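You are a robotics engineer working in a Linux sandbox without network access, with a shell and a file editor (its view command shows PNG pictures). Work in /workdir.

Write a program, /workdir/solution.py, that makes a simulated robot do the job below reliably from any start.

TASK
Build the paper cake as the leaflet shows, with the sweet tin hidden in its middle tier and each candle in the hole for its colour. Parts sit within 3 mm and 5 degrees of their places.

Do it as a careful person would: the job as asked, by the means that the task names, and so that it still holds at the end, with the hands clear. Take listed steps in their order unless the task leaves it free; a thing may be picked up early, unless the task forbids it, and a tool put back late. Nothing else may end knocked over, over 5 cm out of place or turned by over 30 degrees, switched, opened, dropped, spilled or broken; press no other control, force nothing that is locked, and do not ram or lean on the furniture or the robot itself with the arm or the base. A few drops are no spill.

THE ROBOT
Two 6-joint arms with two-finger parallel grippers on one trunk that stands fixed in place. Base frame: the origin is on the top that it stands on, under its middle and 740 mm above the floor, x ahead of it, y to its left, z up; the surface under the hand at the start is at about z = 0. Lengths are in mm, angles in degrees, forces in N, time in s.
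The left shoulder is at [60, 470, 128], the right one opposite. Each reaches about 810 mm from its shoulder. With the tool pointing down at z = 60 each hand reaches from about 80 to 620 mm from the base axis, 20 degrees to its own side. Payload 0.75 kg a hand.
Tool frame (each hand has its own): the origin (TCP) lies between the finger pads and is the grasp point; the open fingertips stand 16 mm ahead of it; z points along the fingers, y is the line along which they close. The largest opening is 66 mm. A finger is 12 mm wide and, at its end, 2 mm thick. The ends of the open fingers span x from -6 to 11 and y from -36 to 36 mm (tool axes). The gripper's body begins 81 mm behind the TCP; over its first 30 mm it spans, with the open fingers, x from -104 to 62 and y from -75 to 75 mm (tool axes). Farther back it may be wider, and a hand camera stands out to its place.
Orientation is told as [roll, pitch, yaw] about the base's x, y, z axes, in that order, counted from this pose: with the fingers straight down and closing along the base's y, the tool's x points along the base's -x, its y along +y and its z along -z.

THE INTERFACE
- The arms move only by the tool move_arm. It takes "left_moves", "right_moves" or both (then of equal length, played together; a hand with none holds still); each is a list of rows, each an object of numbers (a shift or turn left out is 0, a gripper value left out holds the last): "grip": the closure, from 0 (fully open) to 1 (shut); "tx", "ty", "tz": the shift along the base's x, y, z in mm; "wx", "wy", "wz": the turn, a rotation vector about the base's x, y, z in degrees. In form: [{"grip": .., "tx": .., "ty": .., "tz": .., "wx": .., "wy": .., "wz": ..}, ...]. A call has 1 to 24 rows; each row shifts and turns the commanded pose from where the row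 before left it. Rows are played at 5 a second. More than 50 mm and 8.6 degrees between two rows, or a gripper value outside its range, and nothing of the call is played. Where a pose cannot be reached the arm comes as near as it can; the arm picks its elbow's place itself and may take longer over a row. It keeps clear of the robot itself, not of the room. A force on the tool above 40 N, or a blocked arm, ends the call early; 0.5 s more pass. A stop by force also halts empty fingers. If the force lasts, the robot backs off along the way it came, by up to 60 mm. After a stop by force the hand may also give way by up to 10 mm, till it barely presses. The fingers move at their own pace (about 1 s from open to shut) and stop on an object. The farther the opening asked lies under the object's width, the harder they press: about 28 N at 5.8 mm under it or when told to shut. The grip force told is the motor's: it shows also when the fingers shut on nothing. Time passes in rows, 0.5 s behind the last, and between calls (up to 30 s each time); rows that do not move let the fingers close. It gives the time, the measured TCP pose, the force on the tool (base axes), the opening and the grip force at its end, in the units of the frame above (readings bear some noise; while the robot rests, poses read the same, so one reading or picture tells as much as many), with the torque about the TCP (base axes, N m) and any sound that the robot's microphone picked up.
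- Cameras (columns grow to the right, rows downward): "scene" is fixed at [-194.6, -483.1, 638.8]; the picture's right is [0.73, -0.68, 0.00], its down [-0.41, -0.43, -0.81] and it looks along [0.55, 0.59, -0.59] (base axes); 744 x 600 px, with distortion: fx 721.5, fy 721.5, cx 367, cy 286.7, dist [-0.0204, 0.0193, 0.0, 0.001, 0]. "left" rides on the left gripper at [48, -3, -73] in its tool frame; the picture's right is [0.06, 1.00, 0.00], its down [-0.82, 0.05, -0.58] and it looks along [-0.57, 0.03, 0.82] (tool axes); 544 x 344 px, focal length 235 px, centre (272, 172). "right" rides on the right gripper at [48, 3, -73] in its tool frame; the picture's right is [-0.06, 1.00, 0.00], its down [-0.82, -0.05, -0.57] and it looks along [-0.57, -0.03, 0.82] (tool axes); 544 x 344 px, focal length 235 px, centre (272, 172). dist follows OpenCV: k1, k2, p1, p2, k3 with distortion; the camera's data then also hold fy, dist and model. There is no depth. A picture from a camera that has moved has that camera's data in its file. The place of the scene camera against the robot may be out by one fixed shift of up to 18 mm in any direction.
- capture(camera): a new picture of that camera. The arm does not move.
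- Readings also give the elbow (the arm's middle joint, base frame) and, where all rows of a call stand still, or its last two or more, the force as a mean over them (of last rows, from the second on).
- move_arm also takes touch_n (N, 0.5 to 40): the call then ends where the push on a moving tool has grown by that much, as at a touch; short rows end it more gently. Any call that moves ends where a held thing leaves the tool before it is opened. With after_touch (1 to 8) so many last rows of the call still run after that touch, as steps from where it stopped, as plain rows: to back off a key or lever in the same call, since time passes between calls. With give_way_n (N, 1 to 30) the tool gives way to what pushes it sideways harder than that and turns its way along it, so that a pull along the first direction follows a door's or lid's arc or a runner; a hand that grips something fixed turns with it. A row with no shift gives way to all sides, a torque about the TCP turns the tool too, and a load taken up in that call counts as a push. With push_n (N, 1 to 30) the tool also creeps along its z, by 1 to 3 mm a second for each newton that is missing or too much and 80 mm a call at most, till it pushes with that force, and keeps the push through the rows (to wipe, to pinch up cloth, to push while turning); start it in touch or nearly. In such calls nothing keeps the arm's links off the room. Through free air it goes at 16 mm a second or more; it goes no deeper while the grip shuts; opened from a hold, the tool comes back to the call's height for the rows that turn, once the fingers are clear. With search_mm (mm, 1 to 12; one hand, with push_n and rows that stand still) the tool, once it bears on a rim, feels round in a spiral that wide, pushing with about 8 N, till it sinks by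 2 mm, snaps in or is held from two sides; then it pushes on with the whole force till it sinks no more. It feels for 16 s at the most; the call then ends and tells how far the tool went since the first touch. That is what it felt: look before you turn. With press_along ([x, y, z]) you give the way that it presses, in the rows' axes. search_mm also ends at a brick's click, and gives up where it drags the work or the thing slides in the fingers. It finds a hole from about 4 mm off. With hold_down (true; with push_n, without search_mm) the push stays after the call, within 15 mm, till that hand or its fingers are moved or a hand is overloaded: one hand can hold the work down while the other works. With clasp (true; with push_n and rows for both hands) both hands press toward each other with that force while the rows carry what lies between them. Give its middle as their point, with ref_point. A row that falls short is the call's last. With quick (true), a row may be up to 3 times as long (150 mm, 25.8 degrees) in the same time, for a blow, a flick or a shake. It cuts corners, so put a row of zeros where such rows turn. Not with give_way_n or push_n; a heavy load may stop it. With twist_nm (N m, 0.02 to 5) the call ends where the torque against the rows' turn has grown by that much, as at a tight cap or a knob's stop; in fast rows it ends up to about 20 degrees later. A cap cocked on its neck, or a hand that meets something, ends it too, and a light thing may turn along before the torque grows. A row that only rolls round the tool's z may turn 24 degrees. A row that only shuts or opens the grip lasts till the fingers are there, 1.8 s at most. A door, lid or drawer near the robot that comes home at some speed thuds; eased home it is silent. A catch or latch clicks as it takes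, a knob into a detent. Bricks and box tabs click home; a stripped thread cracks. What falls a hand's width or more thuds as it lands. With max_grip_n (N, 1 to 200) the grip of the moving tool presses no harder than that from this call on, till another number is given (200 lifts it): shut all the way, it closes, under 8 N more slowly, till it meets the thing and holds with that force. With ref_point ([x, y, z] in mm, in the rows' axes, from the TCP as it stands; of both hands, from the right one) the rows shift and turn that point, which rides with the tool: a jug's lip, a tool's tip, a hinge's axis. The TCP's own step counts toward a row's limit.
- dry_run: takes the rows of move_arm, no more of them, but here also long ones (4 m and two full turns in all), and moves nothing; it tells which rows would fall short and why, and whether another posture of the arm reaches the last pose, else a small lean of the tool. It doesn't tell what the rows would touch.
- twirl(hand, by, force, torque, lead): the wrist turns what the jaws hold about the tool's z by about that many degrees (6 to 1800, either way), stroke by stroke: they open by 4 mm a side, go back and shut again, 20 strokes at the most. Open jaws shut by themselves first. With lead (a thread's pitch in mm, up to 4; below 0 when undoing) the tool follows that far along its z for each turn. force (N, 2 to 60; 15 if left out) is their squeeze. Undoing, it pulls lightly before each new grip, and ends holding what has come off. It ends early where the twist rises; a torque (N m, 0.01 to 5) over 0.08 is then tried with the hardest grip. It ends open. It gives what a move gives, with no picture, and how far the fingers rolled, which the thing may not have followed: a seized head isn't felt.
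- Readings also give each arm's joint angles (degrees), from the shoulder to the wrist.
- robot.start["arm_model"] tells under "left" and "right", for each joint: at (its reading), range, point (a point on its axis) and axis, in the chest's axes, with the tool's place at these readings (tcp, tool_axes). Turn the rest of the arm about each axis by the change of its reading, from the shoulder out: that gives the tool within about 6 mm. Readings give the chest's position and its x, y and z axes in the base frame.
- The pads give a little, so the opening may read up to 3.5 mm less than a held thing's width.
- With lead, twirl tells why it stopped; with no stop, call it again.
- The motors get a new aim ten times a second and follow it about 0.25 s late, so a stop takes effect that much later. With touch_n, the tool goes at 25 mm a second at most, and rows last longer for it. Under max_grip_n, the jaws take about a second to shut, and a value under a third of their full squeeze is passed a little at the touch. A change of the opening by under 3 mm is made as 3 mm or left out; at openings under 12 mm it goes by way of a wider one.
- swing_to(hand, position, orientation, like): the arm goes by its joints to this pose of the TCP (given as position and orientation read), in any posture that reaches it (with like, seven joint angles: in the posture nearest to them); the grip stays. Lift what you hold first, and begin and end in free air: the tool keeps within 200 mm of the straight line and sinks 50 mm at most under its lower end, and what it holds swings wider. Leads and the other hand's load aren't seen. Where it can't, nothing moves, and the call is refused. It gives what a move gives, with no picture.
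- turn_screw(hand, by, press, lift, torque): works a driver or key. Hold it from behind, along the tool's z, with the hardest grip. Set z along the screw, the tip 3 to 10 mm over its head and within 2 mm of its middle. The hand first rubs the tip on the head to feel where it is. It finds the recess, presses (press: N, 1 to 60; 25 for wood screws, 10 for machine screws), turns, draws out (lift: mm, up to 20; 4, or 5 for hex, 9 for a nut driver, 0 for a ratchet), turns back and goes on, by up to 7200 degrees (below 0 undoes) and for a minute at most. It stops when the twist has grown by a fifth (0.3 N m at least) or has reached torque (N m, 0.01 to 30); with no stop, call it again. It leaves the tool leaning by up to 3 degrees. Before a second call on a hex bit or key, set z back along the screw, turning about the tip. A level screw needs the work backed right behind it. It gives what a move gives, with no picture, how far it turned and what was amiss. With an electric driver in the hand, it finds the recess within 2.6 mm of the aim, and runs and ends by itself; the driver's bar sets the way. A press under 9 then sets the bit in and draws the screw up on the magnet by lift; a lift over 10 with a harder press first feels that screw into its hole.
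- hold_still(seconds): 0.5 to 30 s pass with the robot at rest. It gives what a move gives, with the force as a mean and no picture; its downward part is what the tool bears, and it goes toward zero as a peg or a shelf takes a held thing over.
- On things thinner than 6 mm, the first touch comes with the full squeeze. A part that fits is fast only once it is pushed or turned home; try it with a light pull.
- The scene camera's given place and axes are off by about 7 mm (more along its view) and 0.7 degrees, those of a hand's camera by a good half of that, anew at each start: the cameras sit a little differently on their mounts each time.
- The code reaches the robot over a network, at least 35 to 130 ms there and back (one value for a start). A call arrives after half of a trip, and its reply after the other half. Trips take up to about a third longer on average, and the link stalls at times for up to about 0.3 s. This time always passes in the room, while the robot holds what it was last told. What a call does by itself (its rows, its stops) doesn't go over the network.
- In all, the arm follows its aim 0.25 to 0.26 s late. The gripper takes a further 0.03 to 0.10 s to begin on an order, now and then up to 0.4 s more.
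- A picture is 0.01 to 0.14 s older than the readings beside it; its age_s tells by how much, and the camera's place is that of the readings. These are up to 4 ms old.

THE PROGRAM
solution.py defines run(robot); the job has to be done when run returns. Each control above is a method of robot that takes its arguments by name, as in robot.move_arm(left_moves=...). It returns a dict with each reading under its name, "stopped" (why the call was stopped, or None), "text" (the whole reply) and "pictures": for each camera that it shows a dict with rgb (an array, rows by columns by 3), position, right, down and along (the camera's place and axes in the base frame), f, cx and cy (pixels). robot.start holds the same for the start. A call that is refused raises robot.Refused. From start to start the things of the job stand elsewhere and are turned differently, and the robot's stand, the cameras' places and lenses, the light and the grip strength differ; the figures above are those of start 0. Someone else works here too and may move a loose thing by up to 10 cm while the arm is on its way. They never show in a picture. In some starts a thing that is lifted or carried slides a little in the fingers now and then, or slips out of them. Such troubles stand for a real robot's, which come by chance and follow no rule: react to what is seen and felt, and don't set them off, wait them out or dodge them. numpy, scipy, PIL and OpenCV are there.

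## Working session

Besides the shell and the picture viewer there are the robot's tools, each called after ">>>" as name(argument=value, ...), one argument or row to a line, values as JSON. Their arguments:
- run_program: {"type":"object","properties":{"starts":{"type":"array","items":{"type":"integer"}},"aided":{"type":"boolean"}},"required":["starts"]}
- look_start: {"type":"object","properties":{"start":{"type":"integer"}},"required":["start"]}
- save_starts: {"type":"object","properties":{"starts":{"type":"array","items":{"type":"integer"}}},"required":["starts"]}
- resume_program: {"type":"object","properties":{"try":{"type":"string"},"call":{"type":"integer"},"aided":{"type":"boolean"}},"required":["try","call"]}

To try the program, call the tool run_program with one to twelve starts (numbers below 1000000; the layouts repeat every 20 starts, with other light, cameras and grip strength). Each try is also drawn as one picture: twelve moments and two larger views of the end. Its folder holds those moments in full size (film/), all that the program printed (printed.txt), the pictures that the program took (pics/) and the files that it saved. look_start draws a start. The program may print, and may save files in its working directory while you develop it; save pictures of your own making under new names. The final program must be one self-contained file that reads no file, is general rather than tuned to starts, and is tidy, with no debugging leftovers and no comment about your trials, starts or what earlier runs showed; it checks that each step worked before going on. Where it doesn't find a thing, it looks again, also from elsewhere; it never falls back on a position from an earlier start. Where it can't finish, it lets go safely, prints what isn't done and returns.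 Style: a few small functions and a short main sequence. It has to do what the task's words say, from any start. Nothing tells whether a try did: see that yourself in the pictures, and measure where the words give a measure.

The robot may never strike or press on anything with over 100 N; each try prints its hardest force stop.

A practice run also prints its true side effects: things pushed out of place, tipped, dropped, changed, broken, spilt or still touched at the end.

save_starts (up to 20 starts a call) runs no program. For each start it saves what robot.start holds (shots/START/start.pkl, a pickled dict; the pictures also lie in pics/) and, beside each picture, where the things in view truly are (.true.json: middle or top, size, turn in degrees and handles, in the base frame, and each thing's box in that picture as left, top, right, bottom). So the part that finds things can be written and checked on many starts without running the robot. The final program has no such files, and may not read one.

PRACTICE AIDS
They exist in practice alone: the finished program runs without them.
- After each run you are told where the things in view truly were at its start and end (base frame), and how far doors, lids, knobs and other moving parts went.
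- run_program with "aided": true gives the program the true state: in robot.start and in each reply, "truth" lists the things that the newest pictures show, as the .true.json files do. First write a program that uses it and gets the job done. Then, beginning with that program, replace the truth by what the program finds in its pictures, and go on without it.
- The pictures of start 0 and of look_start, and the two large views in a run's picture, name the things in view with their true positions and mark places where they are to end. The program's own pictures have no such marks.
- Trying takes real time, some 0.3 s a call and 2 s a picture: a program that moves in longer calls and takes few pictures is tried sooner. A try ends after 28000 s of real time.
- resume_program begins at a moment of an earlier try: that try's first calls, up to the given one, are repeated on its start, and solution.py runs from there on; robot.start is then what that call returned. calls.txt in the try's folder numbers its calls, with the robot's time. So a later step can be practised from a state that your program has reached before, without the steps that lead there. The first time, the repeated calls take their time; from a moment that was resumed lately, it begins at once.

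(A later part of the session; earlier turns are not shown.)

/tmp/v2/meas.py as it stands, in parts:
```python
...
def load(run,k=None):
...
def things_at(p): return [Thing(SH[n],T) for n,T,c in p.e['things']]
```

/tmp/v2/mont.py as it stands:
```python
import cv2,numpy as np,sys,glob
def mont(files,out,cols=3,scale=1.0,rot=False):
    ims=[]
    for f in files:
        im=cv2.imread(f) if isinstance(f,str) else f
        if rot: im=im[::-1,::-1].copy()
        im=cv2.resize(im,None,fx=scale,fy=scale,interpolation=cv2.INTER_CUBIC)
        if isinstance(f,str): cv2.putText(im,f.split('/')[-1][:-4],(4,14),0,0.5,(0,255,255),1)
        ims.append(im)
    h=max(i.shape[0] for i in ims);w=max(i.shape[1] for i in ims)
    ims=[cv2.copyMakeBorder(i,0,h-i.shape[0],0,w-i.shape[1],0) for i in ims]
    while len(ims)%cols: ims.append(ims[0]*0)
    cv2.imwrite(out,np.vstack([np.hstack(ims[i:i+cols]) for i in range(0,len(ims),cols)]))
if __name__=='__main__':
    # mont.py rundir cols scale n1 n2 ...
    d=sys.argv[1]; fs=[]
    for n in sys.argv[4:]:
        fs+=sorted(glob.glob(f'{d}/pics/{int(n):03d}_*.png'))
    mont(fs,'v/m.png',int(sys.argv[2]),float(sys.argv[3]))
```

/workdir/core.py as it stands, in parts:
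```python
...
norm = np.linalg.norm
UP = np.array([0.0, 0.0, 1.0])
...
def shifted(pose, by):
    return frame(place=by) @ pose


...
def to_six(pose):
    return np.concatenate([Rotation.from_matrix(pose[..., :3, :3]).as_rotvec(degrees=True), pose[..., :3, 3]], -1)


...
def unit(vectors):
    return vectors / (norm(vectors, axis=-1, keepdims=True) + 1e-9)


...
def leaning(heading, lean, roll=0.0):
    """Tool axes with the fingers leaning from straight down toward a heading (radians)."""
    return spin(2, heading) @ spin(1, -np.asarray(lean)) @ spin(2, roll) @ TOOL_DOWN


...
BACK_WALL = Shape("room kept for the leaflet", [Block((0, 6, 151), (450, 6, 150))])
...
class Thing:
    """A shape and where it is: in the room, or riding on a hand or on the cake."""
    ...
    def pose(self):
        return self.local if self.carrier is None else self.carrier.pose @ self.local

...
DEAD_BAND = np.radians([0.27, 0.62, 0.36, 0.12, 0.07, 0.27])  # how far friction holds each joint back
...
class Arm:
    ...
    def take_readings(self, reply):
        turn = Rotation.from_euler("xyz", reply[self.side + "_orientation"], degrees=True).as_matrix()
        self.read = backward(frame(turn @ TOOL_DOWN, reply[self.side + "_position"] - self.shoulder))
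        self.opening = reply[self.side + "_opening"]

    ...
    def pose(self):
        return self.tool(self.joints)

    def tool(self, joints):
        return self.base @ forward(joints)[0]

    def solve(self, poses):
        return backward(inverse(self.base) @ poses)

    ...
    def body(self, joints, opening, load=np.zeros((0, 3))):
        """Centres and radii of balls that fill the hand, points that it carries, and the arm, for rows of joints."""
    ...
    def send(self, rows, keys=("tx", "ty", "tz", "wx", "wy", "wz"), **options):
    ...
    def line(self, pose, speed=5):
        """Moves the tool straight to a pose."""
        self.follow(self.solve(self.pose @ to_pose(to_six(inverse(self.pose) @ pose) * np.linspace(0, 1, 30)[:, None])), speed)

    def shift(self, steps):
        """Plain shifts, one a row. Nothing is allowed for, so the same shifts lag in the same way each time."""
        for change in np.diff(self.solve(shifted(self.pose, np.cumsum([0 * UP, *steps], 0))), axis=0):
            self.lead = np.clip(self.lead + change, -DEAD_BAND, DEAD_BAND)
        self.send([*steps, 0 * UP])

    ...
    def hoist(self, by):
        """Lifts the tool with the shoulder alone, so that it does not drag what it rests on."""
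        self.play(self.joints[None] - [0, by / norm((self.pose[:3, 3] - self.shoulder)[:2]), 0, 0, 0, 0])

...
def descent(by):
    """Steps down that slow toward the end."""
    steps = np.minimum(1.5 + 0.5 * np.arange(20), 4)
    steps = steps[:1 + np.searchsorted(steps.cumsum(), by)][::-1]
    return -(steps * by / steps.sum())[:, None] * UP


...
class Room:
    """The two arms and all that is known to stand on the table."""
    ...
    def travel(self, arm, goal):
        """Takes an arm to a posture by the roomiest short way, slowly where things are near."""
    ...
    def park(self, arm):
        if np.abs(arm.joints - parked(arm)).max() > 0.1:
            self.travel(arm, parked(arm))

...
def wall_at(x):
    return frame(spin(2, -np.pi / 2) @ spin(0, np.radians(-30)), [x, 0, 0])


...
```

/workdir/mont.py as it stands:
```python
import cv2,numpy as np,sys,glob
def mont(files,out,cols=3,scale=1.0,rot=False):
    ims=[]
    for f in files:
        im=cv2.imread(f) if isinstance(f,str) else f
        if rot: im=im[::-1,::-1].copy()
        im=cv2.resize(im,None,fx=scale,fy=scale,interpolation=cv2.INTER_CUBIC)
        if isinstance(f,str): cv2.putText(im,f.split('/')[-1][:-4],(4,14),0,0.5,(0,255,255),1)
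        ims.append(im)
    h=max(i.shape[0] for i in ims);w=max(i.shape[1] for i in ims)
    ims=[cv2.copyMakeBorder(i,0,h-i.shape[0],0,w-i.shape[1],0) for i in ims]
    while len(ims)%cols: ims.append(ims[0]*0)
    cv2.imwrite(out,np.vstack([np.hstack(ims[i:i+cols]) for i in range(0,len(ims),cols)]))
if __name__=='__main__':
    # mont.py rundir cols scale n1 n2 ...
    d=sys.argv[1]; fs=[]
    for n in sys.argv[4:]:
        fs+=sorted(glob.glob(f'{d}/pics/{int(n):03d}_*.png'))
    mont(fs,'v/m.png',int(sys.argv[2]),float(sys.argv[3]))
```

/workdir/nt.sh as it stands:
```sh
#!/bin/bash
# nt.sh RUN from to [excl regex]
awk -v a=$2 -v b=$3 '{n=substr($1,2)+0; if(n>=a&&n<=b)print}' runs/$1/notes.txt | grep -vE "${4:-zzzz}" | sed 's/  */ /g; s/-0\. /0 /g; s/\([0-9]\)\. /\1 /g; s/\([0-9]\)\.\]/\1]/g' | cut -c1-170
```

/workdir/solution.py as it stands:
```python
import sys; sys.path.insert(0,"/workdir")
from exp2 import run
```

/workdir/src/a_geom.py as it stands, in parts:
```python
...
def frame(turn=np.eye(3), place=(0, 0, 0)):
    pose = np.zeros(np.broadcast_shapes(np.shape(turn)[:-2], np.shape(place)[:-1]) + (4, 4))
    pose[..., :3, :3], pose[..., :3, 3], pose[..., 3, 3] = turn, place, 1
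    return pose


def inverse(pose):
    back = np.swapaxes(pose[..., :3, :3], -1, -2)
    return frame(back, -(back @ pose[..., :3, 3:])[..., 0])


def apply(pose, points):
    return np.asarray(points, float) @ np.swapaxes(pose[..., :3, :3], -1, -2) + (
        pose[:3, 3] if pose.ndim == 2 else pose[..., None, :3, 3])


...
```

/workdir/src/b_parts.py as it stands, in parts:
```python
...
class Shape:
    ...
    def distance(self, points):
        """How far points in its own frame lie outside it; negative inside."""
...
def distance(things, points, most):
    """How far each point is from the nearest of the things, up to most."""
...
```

View /workdir/v/m.png

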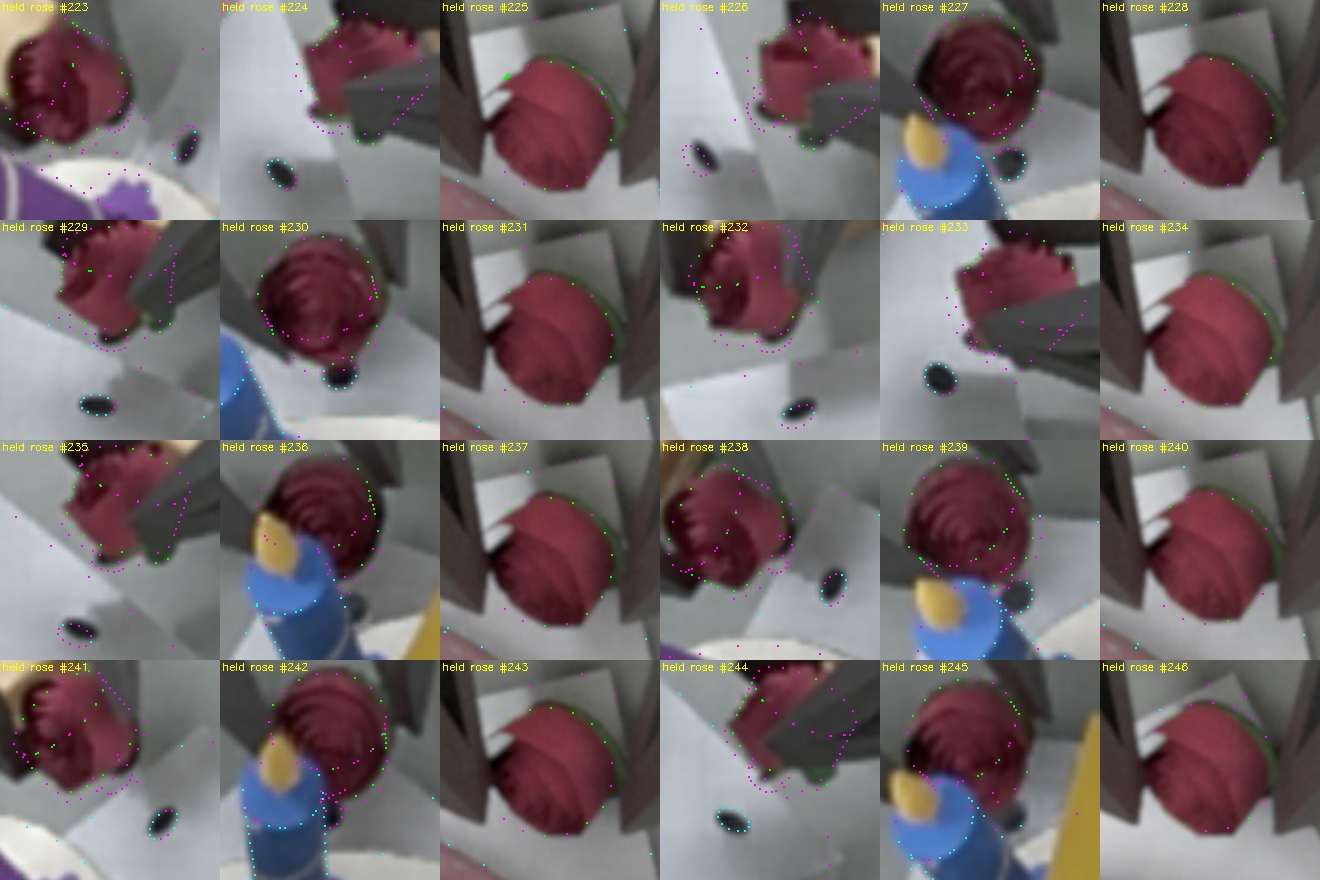

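```bash
cd /workdir && export OMP_NUM_THREADS=1 OPENBLAS_NUM_THREADS=1; cat > t28.py <<'E'
# min model gap between each arm and named things along every call's commanded path
from meas import *
import re
run=sys.argv[1];lo,hi=int(sys.argv[2]),int(sys.argv[3]);pat=sys.argv[4];lim=float(sys.argv[5])
d,A,P=load('runs/'+run);prev=None
for n,(name,k,o) in enumerate(d['raw']):
    if 'left_position' not in o: continue
    if prev is not None and lo<=n<=hi and name=='move_arm':
        side='left' if 'left_moves' in k else 'right';a=A[side];a.take_readings(prev);T=[a.pose]
        for r in k[side+'_moves']:
            R=Rotation.from_rotvec([r.get(c,0) for c in('wx','wy','wz')],degrees=True).as_matrix();T.append(frame(R@T[-1][:3,:3],T[-1][:3,3]+[r.get(c,0) for c in('tx','ty','tz')]))
        p=[p for p in P if p.e['call']<=n][-1];things=[t for t,(nm,_,c) in zip(things_at(p),p.e['things']) if re.search(pat,nm) and c!='arm']
        c,r=a.body(a.solve(np.array(T)),a.opening);g=distance(things,c,120)-r;i,j=np.unravel_index(g.argmin(),g.shape)
        if g.min()<lim: print(n,side,f'row {i}/{len(T)-1} gap {g.min():.0f} ball',apply(inverse(T[i]),c[i,j]).round(),r[j],'step',norm(T[i][:3,3]-T[i-1][:3,3]).round())
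    prev=o
E
python t28.py 022_start9 1734 1771 star 35; python - <<'E'
import pickle
d=pickle.load(open('/workdir/runs/022_start9/log.pkl','rb'))
for e in d['log']:
    if 1720<e['call']<1780: print(e['call'],e['side'],[(t['centre'],t['yaw'],t['tilt']) for t in e['truth'] if 'star' in t['name']])
E
```

```text
1735 left row 9/10 gap -10 ball [ -84.   -8. -116.] 25.0 step 1.0
1736 left row 8/9 gap -6 ball [ -84.   -8. -116.] 25.0 step 1.0
1737 left row 0/9 gap -7 ball [ -84.   -8. -116.] 25.0 step 5.0
1738 left row 0/9 gap -7 ball [ -84.   -8. -116.] 25.0 step 2.0
1739 left row 0/9 gap -7 ball [ -84.   -8. -116.] 25.0 step 1.0
1740 left row 8/9 gap -7 ball [ -84.   -8. -116.] 25.0 step 1.0
1741 left row 8/9 gap -7 ball [ -84.   -8. -116.] 25.0 step 1.0
1742 left row 0/9 gap -7 ball [ -84.   -8. -116.] 25.0 step 0.0
1743 left row 3/4 gap -7 ball [ -84.   -8. -116.] 25.0 step 1.0
1744 left row 0/2 gap -6 ball [ -84.   -8. -116.] 25.0 step 21.0
1745 left row 0/3 gap -6 ball [ -84.   -8. -116.] 25.0 step 9.0
1746 left row 1/9 gap -11 ball [ -84.   -8. -116.] 25.0 step 17.0
1747 left row 1/9 gap -10 ball [ -84.   -8. -116.] 25.0 step 15.0
1748 left row 1/9 gap -9 ball [ -84.   -8. -116.] 25.0 step 23.0
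1749 left row 1/9 gap -10 ball [ -84.   -8. -116.] 25.0 step 21.0
1750 left row 1/9 gap -10 ball [ -84.   -8. -116.] 25.0 step 21.0
1751 left row 1/9 gap -10 ball [ -84.   -8. -116.] 25.0 step 21.0
1752 left row 1/9 gap -10 ball [ -84.   -8. -116.] 25.0 step 22.0
1753 left row 3/4 gap -5 ball [ -84.   -8. -116.] 25.0 step 1.0
1754 left row 2/3 gap -5 ball [ -84.   -8. -116.] 25.0 step 1.0
1755 left row 0/2 gap -5 ball [ -84.   -8. -116.] 25.0 step 23.0
1756 left row 3/4 gap -11 ball [ -84.   -8. -116.] 25.0 step 1.0
1757 left row 8/9 gap -7 ball [ -84.   -8. -116.] 25.0 step 1.0
1758 left row 0/9 gap -7 ball [ -84.   -8. -116.] 25.0 step 9.0
1759 left row 8/9 gap -6 ball [ -84.   -8. -116.] 25.0 step 1.0
1760 left row 8/9 gap -6 ball [ -84.   -8. -116.] 25.0 step 1.0
1761 left row 0/9 gap -6 ball [ -84.   -8. -116.] 25.0 step 0.0
1762 left row 0/9 gap -6 ball [ -84.   -8. -116.] 25.0 step 1.0
1763 left row 0/9 gap -6 ball [ -84.   -8. -116.] 25.0 step 0.0
1764 left row 3/4 gap -6 ball [ -84.   -8. -116.] 25.0 step 1.0
1765 left row 2/3 gap -6 ball [ -84.   -8. -116.] 25.0 step 1.0
1766 left row 0/2 gap -6 ball [ -84.   -8. -116.] 25.0 step 22.0
1767 left row 0/5 gap -5 ball [ -84.   -8. -116.] 25.0 step 8.0
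1768 right row 0/17 gap 24 ball [-13.  42. -22.] 9.5 step 151.0
1771 right row 11/22 gap 25 ball [-4. 35. 14.] 1.5 step 15.0
1730 right [([323.0, -23.0, 163.0], -4.0, 0)]
1733 right [([323.0, -23.0, 163.0], -4.0, 0)]
1734 left [([323.0, -23.0, 163.0], -4.0, 0)]
1770 right [([321.0, -24.0, 163.0], -34.0, 4)]
1772 right [([321.0, -24.0, 163.0], -34.0, 4)]
1773 left [([321.0, -24.0, 163.0], -34.0, 4)]
```

```bash
cd /workdir && export OMP_NUM_THREADS=1 OPENBLAS_NUM_THREADS=1; ./nt.sh 022_start6 175 212 "down"; ./nt.sh 022_start7 175 212 down; echo; ./nt.sh 022_start5 140 156 down;  ./nt.sh 022_start8 430 445; echo; grep -h -B3 "cannot get down" runs/022*/notes.txt | sed 's/  */ /g' | cut -c1-70 | paste - - - - - | cut -c1-200; for r in 5 7 9; do grep -B1 -A1 "rose had moved" runs/022_start$r/notes.txt | cut -c1-130; done; ./nt.sh 022_start7 985 1030 "miss|lower|down"
```

```text
[180 #51] examine drum c0.43 s0.93 t0.1 mid[438.2 254 29.1] moved[ 0.1 0.2 -0.3]
[180 #51] in place? drum [-209.6 -4.2 -52.2] 0.0 0.0
[180 #51] plan drum left lean7 z31 to[412 46 60] t0 [ 2.4 1 -9999 0.1 0.1 0.2]
[184 #52] confirm drum s0.86 n63 d[-0.2 -0.1 0 -0.1 0 0 ] tip[-0.03 -0.07 -0.01]
[191 #52] gripped drum 1.0 [0.3 -0.1 0.4 -0.3 -1.7 -0.1] 
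[191 #52] TROUBLE the fingers missed the drum
[202 #55] examine drum c0.29 s0.89 t0.1 mid[438.9 255.7 29.3] moved[0.7 1.7 0.2]
[202 #55] in place? drum [-211.4 -3.8 -52.1] 0.2 0.0
[202 #55] plan drum left lean3 z33 to[412 46 60] t0 [ 2.4 1 -9999 0.1 0.1 0.2]
[207 #56] confirm drum s1.00 n62 d[ 0.1 0.2 0 -0.2 -0.2 -0.3] tip[-0.24 -0.18 -0.34]
[180 #51] examine drum c0.45 s0.92 t0.0 mid[431 242.2 29.3] moved[0 -0.2 0 ]
[180 #51] in place? drum [211 -22.9 -52 ] 0.1 0.0
[180 #51] plan drum left lean1 z30 to[381 36 60] t0 [ 2.4 1 -9999 0.1 0.1 0.2]
[184 #52] confirm drum s0.98 n55 d[-0.2 0.2 0 -0.1 0.3 0 ] tip[-0.2 0.26 0.03]
[191 #52] gripped drum 1.0 [-0.3 -0.1 -0.3 0.5 0.7 -0.9] 
[191 #52] TROUBLE the fingers missed the drum
[202 #55] examine drum c0.37 s0.89 t0.1 mid[431.3 244.2 29 ] moved[ 0.3 1.9 -0.4]
[202 #55] in place? drum [213 -23 -52.4] 0.1 0.0
[202 #55] plan drum left lean-7 z31 to[381 36 60] t0 [ 2.4 1 -9999 0.1 0.1 0.2]
[205 #56] confirm drum s0.97 n59 d[-0.2 -0.1 0 0 -0.1 0.5] tip[ 0.04 -0.23 0.52]
[212 #56] gripped drum 2.0 [-0.1 0.1 0 0.6 0.6 -0.2] 

[146 #42] gripped sweet tin 42.9 [0.2 0.3 -0.2 -0.3 -0.4 -0.2] 
[151 #43] TROUBLE no free way for the right arm
[152 #43] plan sweet tin left lean2 z21 to[319 -21 68] t0 [ 2.2 1 -9999 0 0.2 0 ]
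[430 #92] miss [-0.4 -0.4 1.2]
[430 #92] settled [-0.3 0.2 21.2] 0.5
[431 #92] lower 4.7 0 [0 0.6 -7.5]
[432 #92] lower 4.7 0 [0 -0.2 -5.4]
[432 #92] lowered [-0.3 0.6 8.3] 0.5
[433 #92] lower 6.0 0.2 [0.1 -0.4 -5.8]
[434 #92] lower 5.8 4.7 [0.4 -0.5 -1.3]
[435 #92] home star [0.2 -0.2 1.3] 0.6 attempt 2
[439 #92] TROUBLE no free way for the left arm

[1128 #211] down [0. 1. -3.9]	[1129 #211] down [-0.4 1.7 -0.2]	[1130 #211] down [0.5 -2. 3.6]	[1130 #211] TROUBLE the fingers cannot get down to the rose	--
[574 #123] down [0.3 -0.4 1.6]	[575 #123] down [-0.6 0.5 -3.1]	[576 #123] down [0.2 -0. 4.1]	[576 #123] TROUBLE the fingers cannot get down to the yellow candle	--
[589 #127] confirm yellow candle s0.78 n43 d[-0.1 -0.7 0. -1.4 2.4 1.1	[590 #127] down [-0. 0.7 -5.7]	[591 #127] down [-0.2 -2.2 4.8]	[591 #127] TROUBLE the fingers cannot get down to the yellow candl
[846 #175] down [1.4 0.1 0.2]	[847 #175] down [-1.5 -0.8 -3.2]	[848 #175] down [0.1 -1.3 4.2]	[848 #175] TROUBLE the fingers cannot get down to the pink candle	--
[614 #125] down [0.4 0.3 0.5]	[615 #125] down [-1.4 -0.8 -2.1]	[616 #125] down [1.2 -0.7 4.6]	[616 #125] TROUBLE the fingers cannot get down to the yellow candle	
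[969 #190] examine rose c-0.69 s0.00 t1.1 mid[139.6  43.7  11.3] moved[0. 0. 0.]
[980 #194] TROUBLE the rose had moved
[987 #197] examine rose c1.00 s0.65 t177.6 mid[59.8 51.4 14.3] moved[-0.3 -0.1  0.5]
[931 #188] examine rose c-0.75 s0.00 t177.7 mid[ 338.2 -201.9   22.2] moved[0. 0. 0.]
[942 #192] TROUBLE the rose had moved
[950 #195] examine rose c1.06 s0.53 t178.0 mid[ 316.7 -256.5   22.1] moved[-0.3  0.7  0.3]
[1035 #207] examine rose c-0.53 s0.00 t67.5 mid[ 143.7 -149.    13.3] moved[0. 0. 0.]
[1044 #211] TROUBLE the rose had moved
[1052 #214] examine rose c1.00 s0.62 t177.5 mid[ 193.3 -116.8   14.5] moved[-0.1  0.6  0.7]
[989 #202] examine rose c0.67 s0.45 t86.3 mid[205.1 67.2 14.3] moved[ 0.6 -0.6 -0.1]
[989 #202] in place? rose [-71.1 98.2 -0.4] 86.2 0.0
[989 #202] plan rose left lean-37 z27 to[312 125 4] t0 [ 3.7 1 -9999 0.4 0.5 0.8]
[992 #203] confirm rose s0.50 n21 d[ 2.7 -0.1 2.4 0.5 3.1 1.2] tip[0.92 3.15 0.7 ]
[999 #203] gripped rose 25.2 [0 0 0 0.4 0.4 0.1] 
[1009 #206] cake cake base s0.60 n781 d[0 0 0 -0.4 0.3 0 ] tip[-0.36 0.34 0.02]
[1009 #206] held rose s0.13 n15 d[ 0.1 5.4 0.1 -2.1 -0.9 7 ] tip[ 4.94 1.63 -6.21] #204:[-0.6 -0.4 -0.9] #205:[-0.5 -0.1 0 ] #206:[-0.4 0.4 -0.1] False 
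[1009 #206] TROUBLE cannot see how the rose lies in the hand
[1011 #206] plan rose left lean-37 z27 to[311 126 4] t0 [ 2.5 1 -9999 0 0.5 0 ]
[1021 #209] cake cake base s0.59 n773 d[0 0 -0.1 -0.3 0 0 ] tip[-0.33 -0.05 0.01]
[1021 #209] held rose s0.23 n25 d[ 0 -3.7 0 0.8 -1.4 2.6] tip[ 0.28 1.48 -1.87] #207:[ 0.2 1.3 -1.2] #208:[-0.1 0.2 0.7] #209:[-0.7 0 -0.2] False 
[1029 #209] settled [-0.4 0.6 10.4] 0.5
```

```bash
cd /workdir && export OMP_NUM_THREADS=1 OPENBLAS_NUM_THREADS=1; cat > t29.py <<'E'
import sys,pickle,re,numpy as np
d=pickle.load(open(f'runs/{sys.argv[1]}/log.pkl','rb'));seen=[]
for e in d['log']:
    for t in e['truth'] or []:
        if 'rose' in t['name']:
            o=next((o for o in seen if np.abs(np.subtract(o[0],t['centre'])).max()<=4 and abs(o[1]-t['tilt'])<9),None)
            if o: o[3]=e['call']
            else: seen.append([t['centre'],t['tilt'],e['call'],e['call']])
for o in seen:
    if o[2]<int(sys.argv[2]): print([int(x) for x in o[0]],'tilt',o[1],'calls',o[2:],end='; ')
print()
E
python t29.py 022_start5 1000; ./nt.sh 022_start5 925 969 "down|miss"; python t29.py 022_start7 960;  python t29.py 022_start9 1060; python - <<'E'
import pickle,glob
for r in glob.glob('/workdir/runs/022*/log.pkl'):
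    d=pickle.load(open(r,'rb'));print(sorted(round(o[s+'_opening'],1) for n,k,o in d['raw'] if 'left_opening' in o for s in('left','right') if 'max_grip_n' in k and s+'_moves' in k)[:4],end=' ')
E
```

```text
[136, -169, 12] tilt 0 calls [4, 1332]; [216, -261, 20] tilt 0 calls [4, 1173]; [248, -308, 23] tilt 0 calls [4, 936]; [144, 43, 27] tilt 2 calls [949, 953]; [65, 52, 12] tilt 180 calls [964, 990]; 
[925 #180] examine pink candle c0.63 s0.79 t0.4 mid[285 -81 83.3] moved[ 0.3 -0.6 1 ]
[925 #180] in place? pink candle [-0.3 0.3 0.3] 0.5 0.0
[933 #183] examine rose c0.84 s0.64 t2.4 mid[ 242.5 -307.8 20.8] moved[-0.3 0.8 -0.3]
[933 #183] in place? rose [361.8 -165.7 7.4] 2.3 0.0
[933 #183] plan rose right lean26 z23 to[140 43 0] t0 [6.4 3 1 0.3 0.2 0.4]
[936 #184] confirm rose s0.65 n24 d[-0.9 1.5 0 0 -1.7 1.8] tip[-0.28 -1.9 1.78]
[943 #184] gripped rose 25.8 [0 0.1 -0.3 0.3 0.1 0 ] 
[953 #187] held rose s0.24 n41 d[ 0.1 0.6 -0.1 0.3 0.7 -1.2] tip[ 1.08 -0.68 0.94] #185:[-1.3 -0.9 -1 ] #186:[-0.6 -0.5 0.3] #187:[0 0 -0] False 
[956 #187] settled [-0.3 0 2.5] 0.9
[956 #187] lowered [-0.3 0 2.5] 0.9
[957 #187] lower 6.0 3.8 [0.4 0.5 -2.2]
[958 #187] home rose [0 0.6 0.3] 1.1 attempt 0
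[969 #190] examine rose c-0.69 s0.00 t1.1 mid[139.6 43.7 11.3] moved[0 0 0]
[181, -122, 12] tilt 0 calls [4, 1247]; [228, -132, 11] tilt 41 calls [4, 1197]; [336, -204, 20] tilt 180 calls [4, 822]; [314, -260, 20] tilt 180 calls [825, 954]; 
[135, -221, 12] tilt 0 calls [4, 1919]; [146, -148, 12] tilt 0 calls [4, 1024]; [286, -266, 20] tilt 180 calls [4, 905]; [151, 4, 28] tilt 89 calls [918, 921]; [136, 4, 13] tilt 90 calls [932, 943]; [160, 90, 27] tilt 91 calls [956, 960]; [159, 89, 14] tilt 90 calls [973, 981]; [246, 65, 40] tilt 2 calls [994, 998]; [247, 64, 17] tilt 0 calls [1018, 2020]; [192, -118, 12] tilt 180 calls [1029, 1057]; 
[1.5, 1.5, 7.4, 7.4] [2.2, 2.2, 7.7, 7.7] [1.0, 1.0, 2.0, 2.2] [1.0, 1.0, 2.0, 2.0] [1.2, 1.2, 7.5, 7.5] [1.2, 1.2, 7.4, 7.4] 
```

```bash
cd /workdir && export OMP_NUM_THREADS=1 OPENBLAS_NUM_THREADS=1; cat > exp3.py <<'E'
import sys;sys.path.insert(0,'/workdir')
from core import *
import pickle
np.set_printoptions(precision=2,suppress=True,linewidth=170)
def backs(a,H):
    rates=(a.solve(shifted(a.pose,np.eye(3)))-a.joints).T[:3];ways=np.array([np.copysign(1,a.lead[0]),1,1])
    return np.linalg.solve(rates,-ways*np.maximum(2.6*DEAD_BAND[:3]+H*ways*rates[:,2],0))
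def loopA(a,back,corr,H=8): a.shift([H*UP+back-corr,0*UP,-.6*back,-.4*back,*descent(H)])
def loopB(a,back,corr,H=8):
    up=a.tool(a.joints-[0,np.radians(2.4),0,0,0,0]);sh=up[:3,3]-a.pose[:3,3];rv=to_six(up@inverse(a.pose))[:3]
    rows=[np.r_[sh,rv],np.r_[H*UP+back-corr-sh,-rv]]+[np.r_[s,0,0,0] for s in(0*UP,-.6*back,-.4*back,*descent(H),0*UP)]
    a.lead[1:3]=DEAD_BAND[1:3];a.send(rows)
def run(robot):
    room=Room(robot);rng=np.random.default_rng(0);room.things.append(Thing(BACK_WALL,wall_at(470)))
    for a,xy,lean in ((room.arms[1],(400,40),50),(room.arms[1],(370,-20),27),(room.arms[0],(330,60),25),(room.arms[0],(380,100),0)):
        room.park(a.other);v=np.array([*xy,0])-a.shoulder*[1,1,0];out=unit(v);B=np.array([out,np.cross(UP,out),UP])
        T=frame(leaning(np.arctan2(v[1],v[0]),np.radians(lean)),[*xy,150]);room.floor=60;room.travel(a,a.solve(shifted(T,40*UP)));a.line(T)
        foot=apply(inverse(T),T[:3,3]-45*UP);place=apply(T,foot)
        back=backs(a,8);loopA(a,back,0*UP);p0=apply(a.pose,foot);tr=[]
        for k in range(6): a.shift([(8*UP+back)/6]);tr.append(B@(apply(a.pose,foot)-p0))
        a.shift([-.6*back,-.4*back,*descent(8)]);dq=a.solve(shifted(a.pose,8*UP+back))-a.joints
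        print(a.side,lean,'rad',np.array(tr)[:,0],'z',np.array(tr)[:,2],'model',B@(apply(a.tool(a.joints+dq*[0,0,0,1,1,1]),foot)-apply(a.pose,foot)))
        for name,loop,h in(('A',loopA,8),('B',loopB,2.5)):
            R=[];N=[];M=[]
            for t in range(9):
                a.hoist(8);aim=place+np.r_[rng.normal(size=2)*.5,0];a.line(shifted(T,(h+3)*UP),4);back=backs(a,8);miss=apply(a.pose,foot)-aim-h*UP
                for n,gain in enumerate((.7,1,.7,.6,.6,.6,.6)):
                    loop(a,back,gain*miss);miss=apply(a.pose,foot)-aim-h*UP
                    if n>1: M.append(B@miss)
                    if norm(miss*[1,1,.15])<.3: break
                    miss[2]*=gain>.6 or miss[2]<0
                a.shift(descent(max(apply(a.pose,foot)[2]-aim[2],1.5)));R.append(B@(apply(a.pose,foot)-aim));N.append(n+1)
            print(' ',name,'loops',np.mean(N).round(1),'end mean',np.mean(R,0),'sd',np.std(R,0),'late sd',np.std(M,0) if M else '')
E
printf 'import sys; sys.path.insert(0,"/workdir")\nfrom exp3 import run\n' > solution.py
```

```text
(no output)
```

>>> run_program(
  starts=[6,0],
  aided=true,
)

```text
start 6: the program ran to its end; ended at 1332 s after 650 calls; force stops 0; side effects: none; picture: runs/024_start6/film.png
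truly, at the start (base frame, mm): paper cake base middle [407.0, 45.0, 34.0], turned -98.0 degrees; middle tier drum middle [433.0, 253.0, 29.0], turned -90.0 degrees; sweet tin middle [398.0, 389.0, 17.0], turned 135.0 degrees; tier lid middle [299.0, 253.0, 20.0], turned -90.0 degrees; top tier middle [300.0, 370.0, 27.0], turned -90.0 degrees; star topper middle [442.0, -311.0, 45.0], turned -94.0 degrees; red paper candle middle [449.0, -203.0, 46.0], turned -94.0 degrees; orange paper candle middle [361.0, -252.0, 46.0], turned -94.0 degrees; yellow paper candle middle [368.0, -144.0, 46.0], turned -94.0 degrees; green paper candle middle [446.0, -257.0, 46.0], turned -94.0 degrees; blue paper candle middle [357.0, -306.0, 46.0], turned -94.0 degrees; purple paper candle middle [452.0, -149.0, 46.0], turned -94.0 degrees; pink paper candle middle [364.0, -198.0, 46.0], turned -94.0 degrees; paper rose middle [247.0, -82.0, 13.0], turned -180.0 degrees; paper rose middle [253.0, -175.0, 19.0], turned -24.0 degrees; paper rose middle [191.0, -184.0, 12.0], turned -88.0 degrees
truly, at the end (base frame, mm): paper cake base middle [407.0, 45.0, 34.0], turned -98.0 degrees; middle tier drum middle [433.0, 253.0, 29.0], turned -90.0 degrees; sweet tin middle [398.0, 389.0, 17.0], turned 135.0 degrees; tier lid middle [299.0, 253.0, 20.0], turned -90.0 degrees; top tier middle [300.0, 370.0, 27.0], turned -90.0 degrees; star topper middle [442.0, -311.0, 45.0], turned -94.0 degrees; red paper candle middle [449.0, -203.0, 46.0], turned -94.0 degrees; orange paper candle middle [361.0, -252.0, 46.0], turned -94.0 degrees; yellow paper candle middle [368.0, -144.0, 46.0], turned -94.0 degrees; green paper candle middle [446.0, -257.0, 46.0], turned -94.0 degrees; blue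 paper candle middle [357.0, -306.0, 46.0], turned -94.0 degrees; purple paper candle middle [452.0, -149.0, 46.0], turned -94.0 degrees; pink paper candle middle [364.0, -198.0, 46.0], turned -94.0 degrees; paper rose middle [247.0, -82.0, 13.0], turned -180.0 degrees; paper rose middle [253.0, -175.0, 19.0], turned -24.0 degrees; paper rose middle [191.0, -184.0, 12.0], turned -88.0 degrees
right 50 rad [-1.07 -2.22 -2.99 -4.57 -5.86 -6.7 ] z [-1.1  -2.1  -2.79 -3.88 -4.67 -5.16] model [-8.04 -1.87 -6.7 ]
  A loops 5.3 end mean [-0.01  0.08  0.27] sd [0.49 0.3  0.79] late sd [0.48 0.52 0.92]
  B loops 5.4 end mean [ 0.5  -0.13  0.19] sd [0.73 0.48 0.45] late sd [0.51 0.61 0.93]
right 27 rad [-1.01 -2.43 -4.55 -6.58 -7.93 -8.62] z [-0.9  -1.7  -2.4  -2.89 -3.28 -0.68] model [-10.81   1.12  -4.16]
  A loops 6.6 end mean [ 0.31  0.26 -0.04] sd [0.47 0.37 0.64] late sd [0.59 0.47 1.06]
  B loops 5.7 end mean [ 0.01 -0.07  0.17] sd [0.3  0.31 0.66] late sd [0.63 0.45 1.04]
left 25 rad [-0.49 -2.11 -3.79 -5.32 -6.96 -8.14] z [-0.4  -1.   -1.7  -2.09 -2.38  0.82] model [-10.63  -1.05  -3.72]
  A loops 4.1 end mean [-0.14  0.13 -0.53] sd [0.22 0.19 0.41] late sd [0.48 0.51 0.52]
  B loops 4.9 end mean [ 0.03  0.04 -0.25] sd [0.39 0.37 0.45] late sd [0.54 0.54 0.64]
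left 0 rad [-1.39 -3.55 -6.16 -7.   -7.73 -8.77] z [-0.2  -0.19 -0.08  0.72  3.22  4.73] model [-13.03  -0.02   0.37]
  A loops 6.0 end mean [ 0.28  0.   -0.18] sd [0.43 0.28 0.65] late sd [0.54 0.42 0.76]
  B loops 5.6 end mean [-0.03  0.   -0.16] sd [0.57 0.32 0.66] late sd [0.49 0.42 0.73]

start 0: the program ran to its end; ended at 1217 s after 597 calls; force stops 0; side effects: none; picture: runs/024_start0/film.png
truly, at the start (base frame, mm): paper cake base middle [400.0, 44.0, 34.0], turned -95.0 degrees; middle tier drum middle [430.0, 247.0, 29.0], turned -95.0 degrees; sweet tin middle [418.0, 389.0, 17.0], turned 56.0 degrees; tier lid middle [296.0, 258.0, 20.0], turned -95.0 degrees; top tier middle [307.0, 374.0, 27.0], turned -95.0 degrees; star topper middle [445.0, -308.0, 45.0], turned -91.0 degrees; red paper candle middle [447.0, -200.0, 46.0], turned -91.0 degrees; orange paper candle middle [361.0, -252.0, 46.0], turned -91.0 degrees; yellow paper candle middle [363.0, -144.0, 46.0], turned -91.0 degrees; green paper candle middle [446.0, -254.0, 46.0], turned -91.0 degrees; blue paper candle middle [360.0, -306.0, 46.0], turned -91.0 degrees; purple paper candle middle [448.0, -146.0, 46.0], turned -91.0 degrees; pink paper candle middle [362.0, -198.0, 46.0], turned -91.0 degrees; paper rose middle [189.0, -86.0, 12.0], turned -24.0 degrees; paper rose middle [251.0, -151.0, 21.0], turned -65.0 degrees; paper rose middle [332.0, -314.0, 20.0], turned -19.0 degrees
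truly, at the end (base frame, mm): paper cake base middle [400.0, 44.0, 34.0], turned -95.0 degrees; middle tier drum middle [430.0, 247.0, 29.0], turned -95.0 degrees; sweet tin middle [418.0, 389.0, 17.0], turned 56.0 degrees; tier lid middle [296.0, 258.0, 20.0], turned -95.0 degrees; top tier middle [307.0, 374.0, 27.0], turned -95.0 degrees; star topper middle [445.0, -308.0, 45.0], turned -91.0 degrees; red paper candle middle [447.0, -200.0, 46.0], turned -91.0 degrees; orange paper candle middle [361.0, -252.0, 46.0], turned -91.0 degrees; yellow paper candle middle [363.0, -144.0, 46.0], turned -91.0 degrees; green paper candle middle [446.0, -254.0, 46.0], turned -91.0 degrees; blue paper candle middle [360.0, -306.0, 46.0], turned -91.0 degrees; purple paper candle middle [448.0, -146.0, 46.0], turned -91.0 degrees; pink paper candle middle [362.0, -198.0, 46.0], turned -91.0 degrees; paper rose middle [189.0, -86.0, 12.0], turned -24.0 degrees; paper rose middle [251.0, -151.0, 21.0], turned -65.0 degrees; paper rose middle [332.0, -314.0, 20.0], turned -19.0 degrees
right 50 rad [-0.66 -1.56 -2.89 -4.34 -5.55 -6.26] z [-0.9  -1.8  -2.9  -3.99 -4.38 -4.68] model [-7.98  1.88 -6.78]
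  A loops 4.2 end mean [ 0.13 -0.02  0.12] sd [0.26 0.38 0.67] late sd [0.31 0.25 0.59]
  B loops 5.9 end mean [ 0.24  0.31 -0.03] sd [0.3  0.48 0.82] late sd [0.48 0.64 0.7 ]
right 27 rad [-1.76 -3.34 -5.27 -6.37 -7.46 -8.21] z [-0.8  -1.59 -1.78 -2.07 -1.06  1.34] model [-10.77   1.11  -4.03]
  A loops 4.3 end mean [-0.33 -0.02 -0.25] sd [0.42 0.26 0.43] late sd [0.26 0.34 0.38]
  B loops 4.0 end mean [-0.03 -0.1  -0.02] sd [0.4  0.18 0.51] late sd [0.47 0.43 0.99]
left 25 rad [-0.27 -2.85 -4.94 -6.   -7.29 -8.77] z [-0.3  -1.2  -1.7  -2.09 -1.79 -0.58] model [-10.64  -1.1   -3.79]
  A loops 4.4 end mean [-0.2   0.08  0.1 ] sd [0.29 0.31 0.7 ] late sd [0.33 0.29 0.41]
  B loops 5.9 end mean [ 0.25  0.01 -0.03] sd [0.11 0.37 0.36] late sd [0.39 0.46 0.58]
left 0 rad [-1.66 -3.55 -5.19 -7.34 -8.58 -9.45] z [0.   0.   0.11 1.02 1.92 3.93] model [-13.16  -0.01   0.31]
  A loops 4.8 end mean [ 0.1  -0.02  0.24] sd [0.41 0.32 0.41] late sd [0.35 0.3  0.81]
  B loops 4.1 end mean [ 0.13  0.09 -0.06] sd [0.34 0.24 0.48] late sd [0.38 0.38 0.52]
```

```bash
cd /workdir && wc -l src/*.py && cat build.sh && cat solution.py
```

```text
  116 src/a_geom.py
  213 src/b_parts.py
  239 src/c_vision.py
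  193 src/d_arm.py
  121 src/e_room.py
   96 src/f_calib.py
   85 src/g_survey.py
  116 src/h_plan.py
  170 src/i_handle.py
   69 src/y_main.py
 1418 total
#!/bin/bash
cd /workdir; cat src/[a-y]_*.py > core.py
import sys; sys.path.insert(0,"/workdir")
from exp3 import run
```

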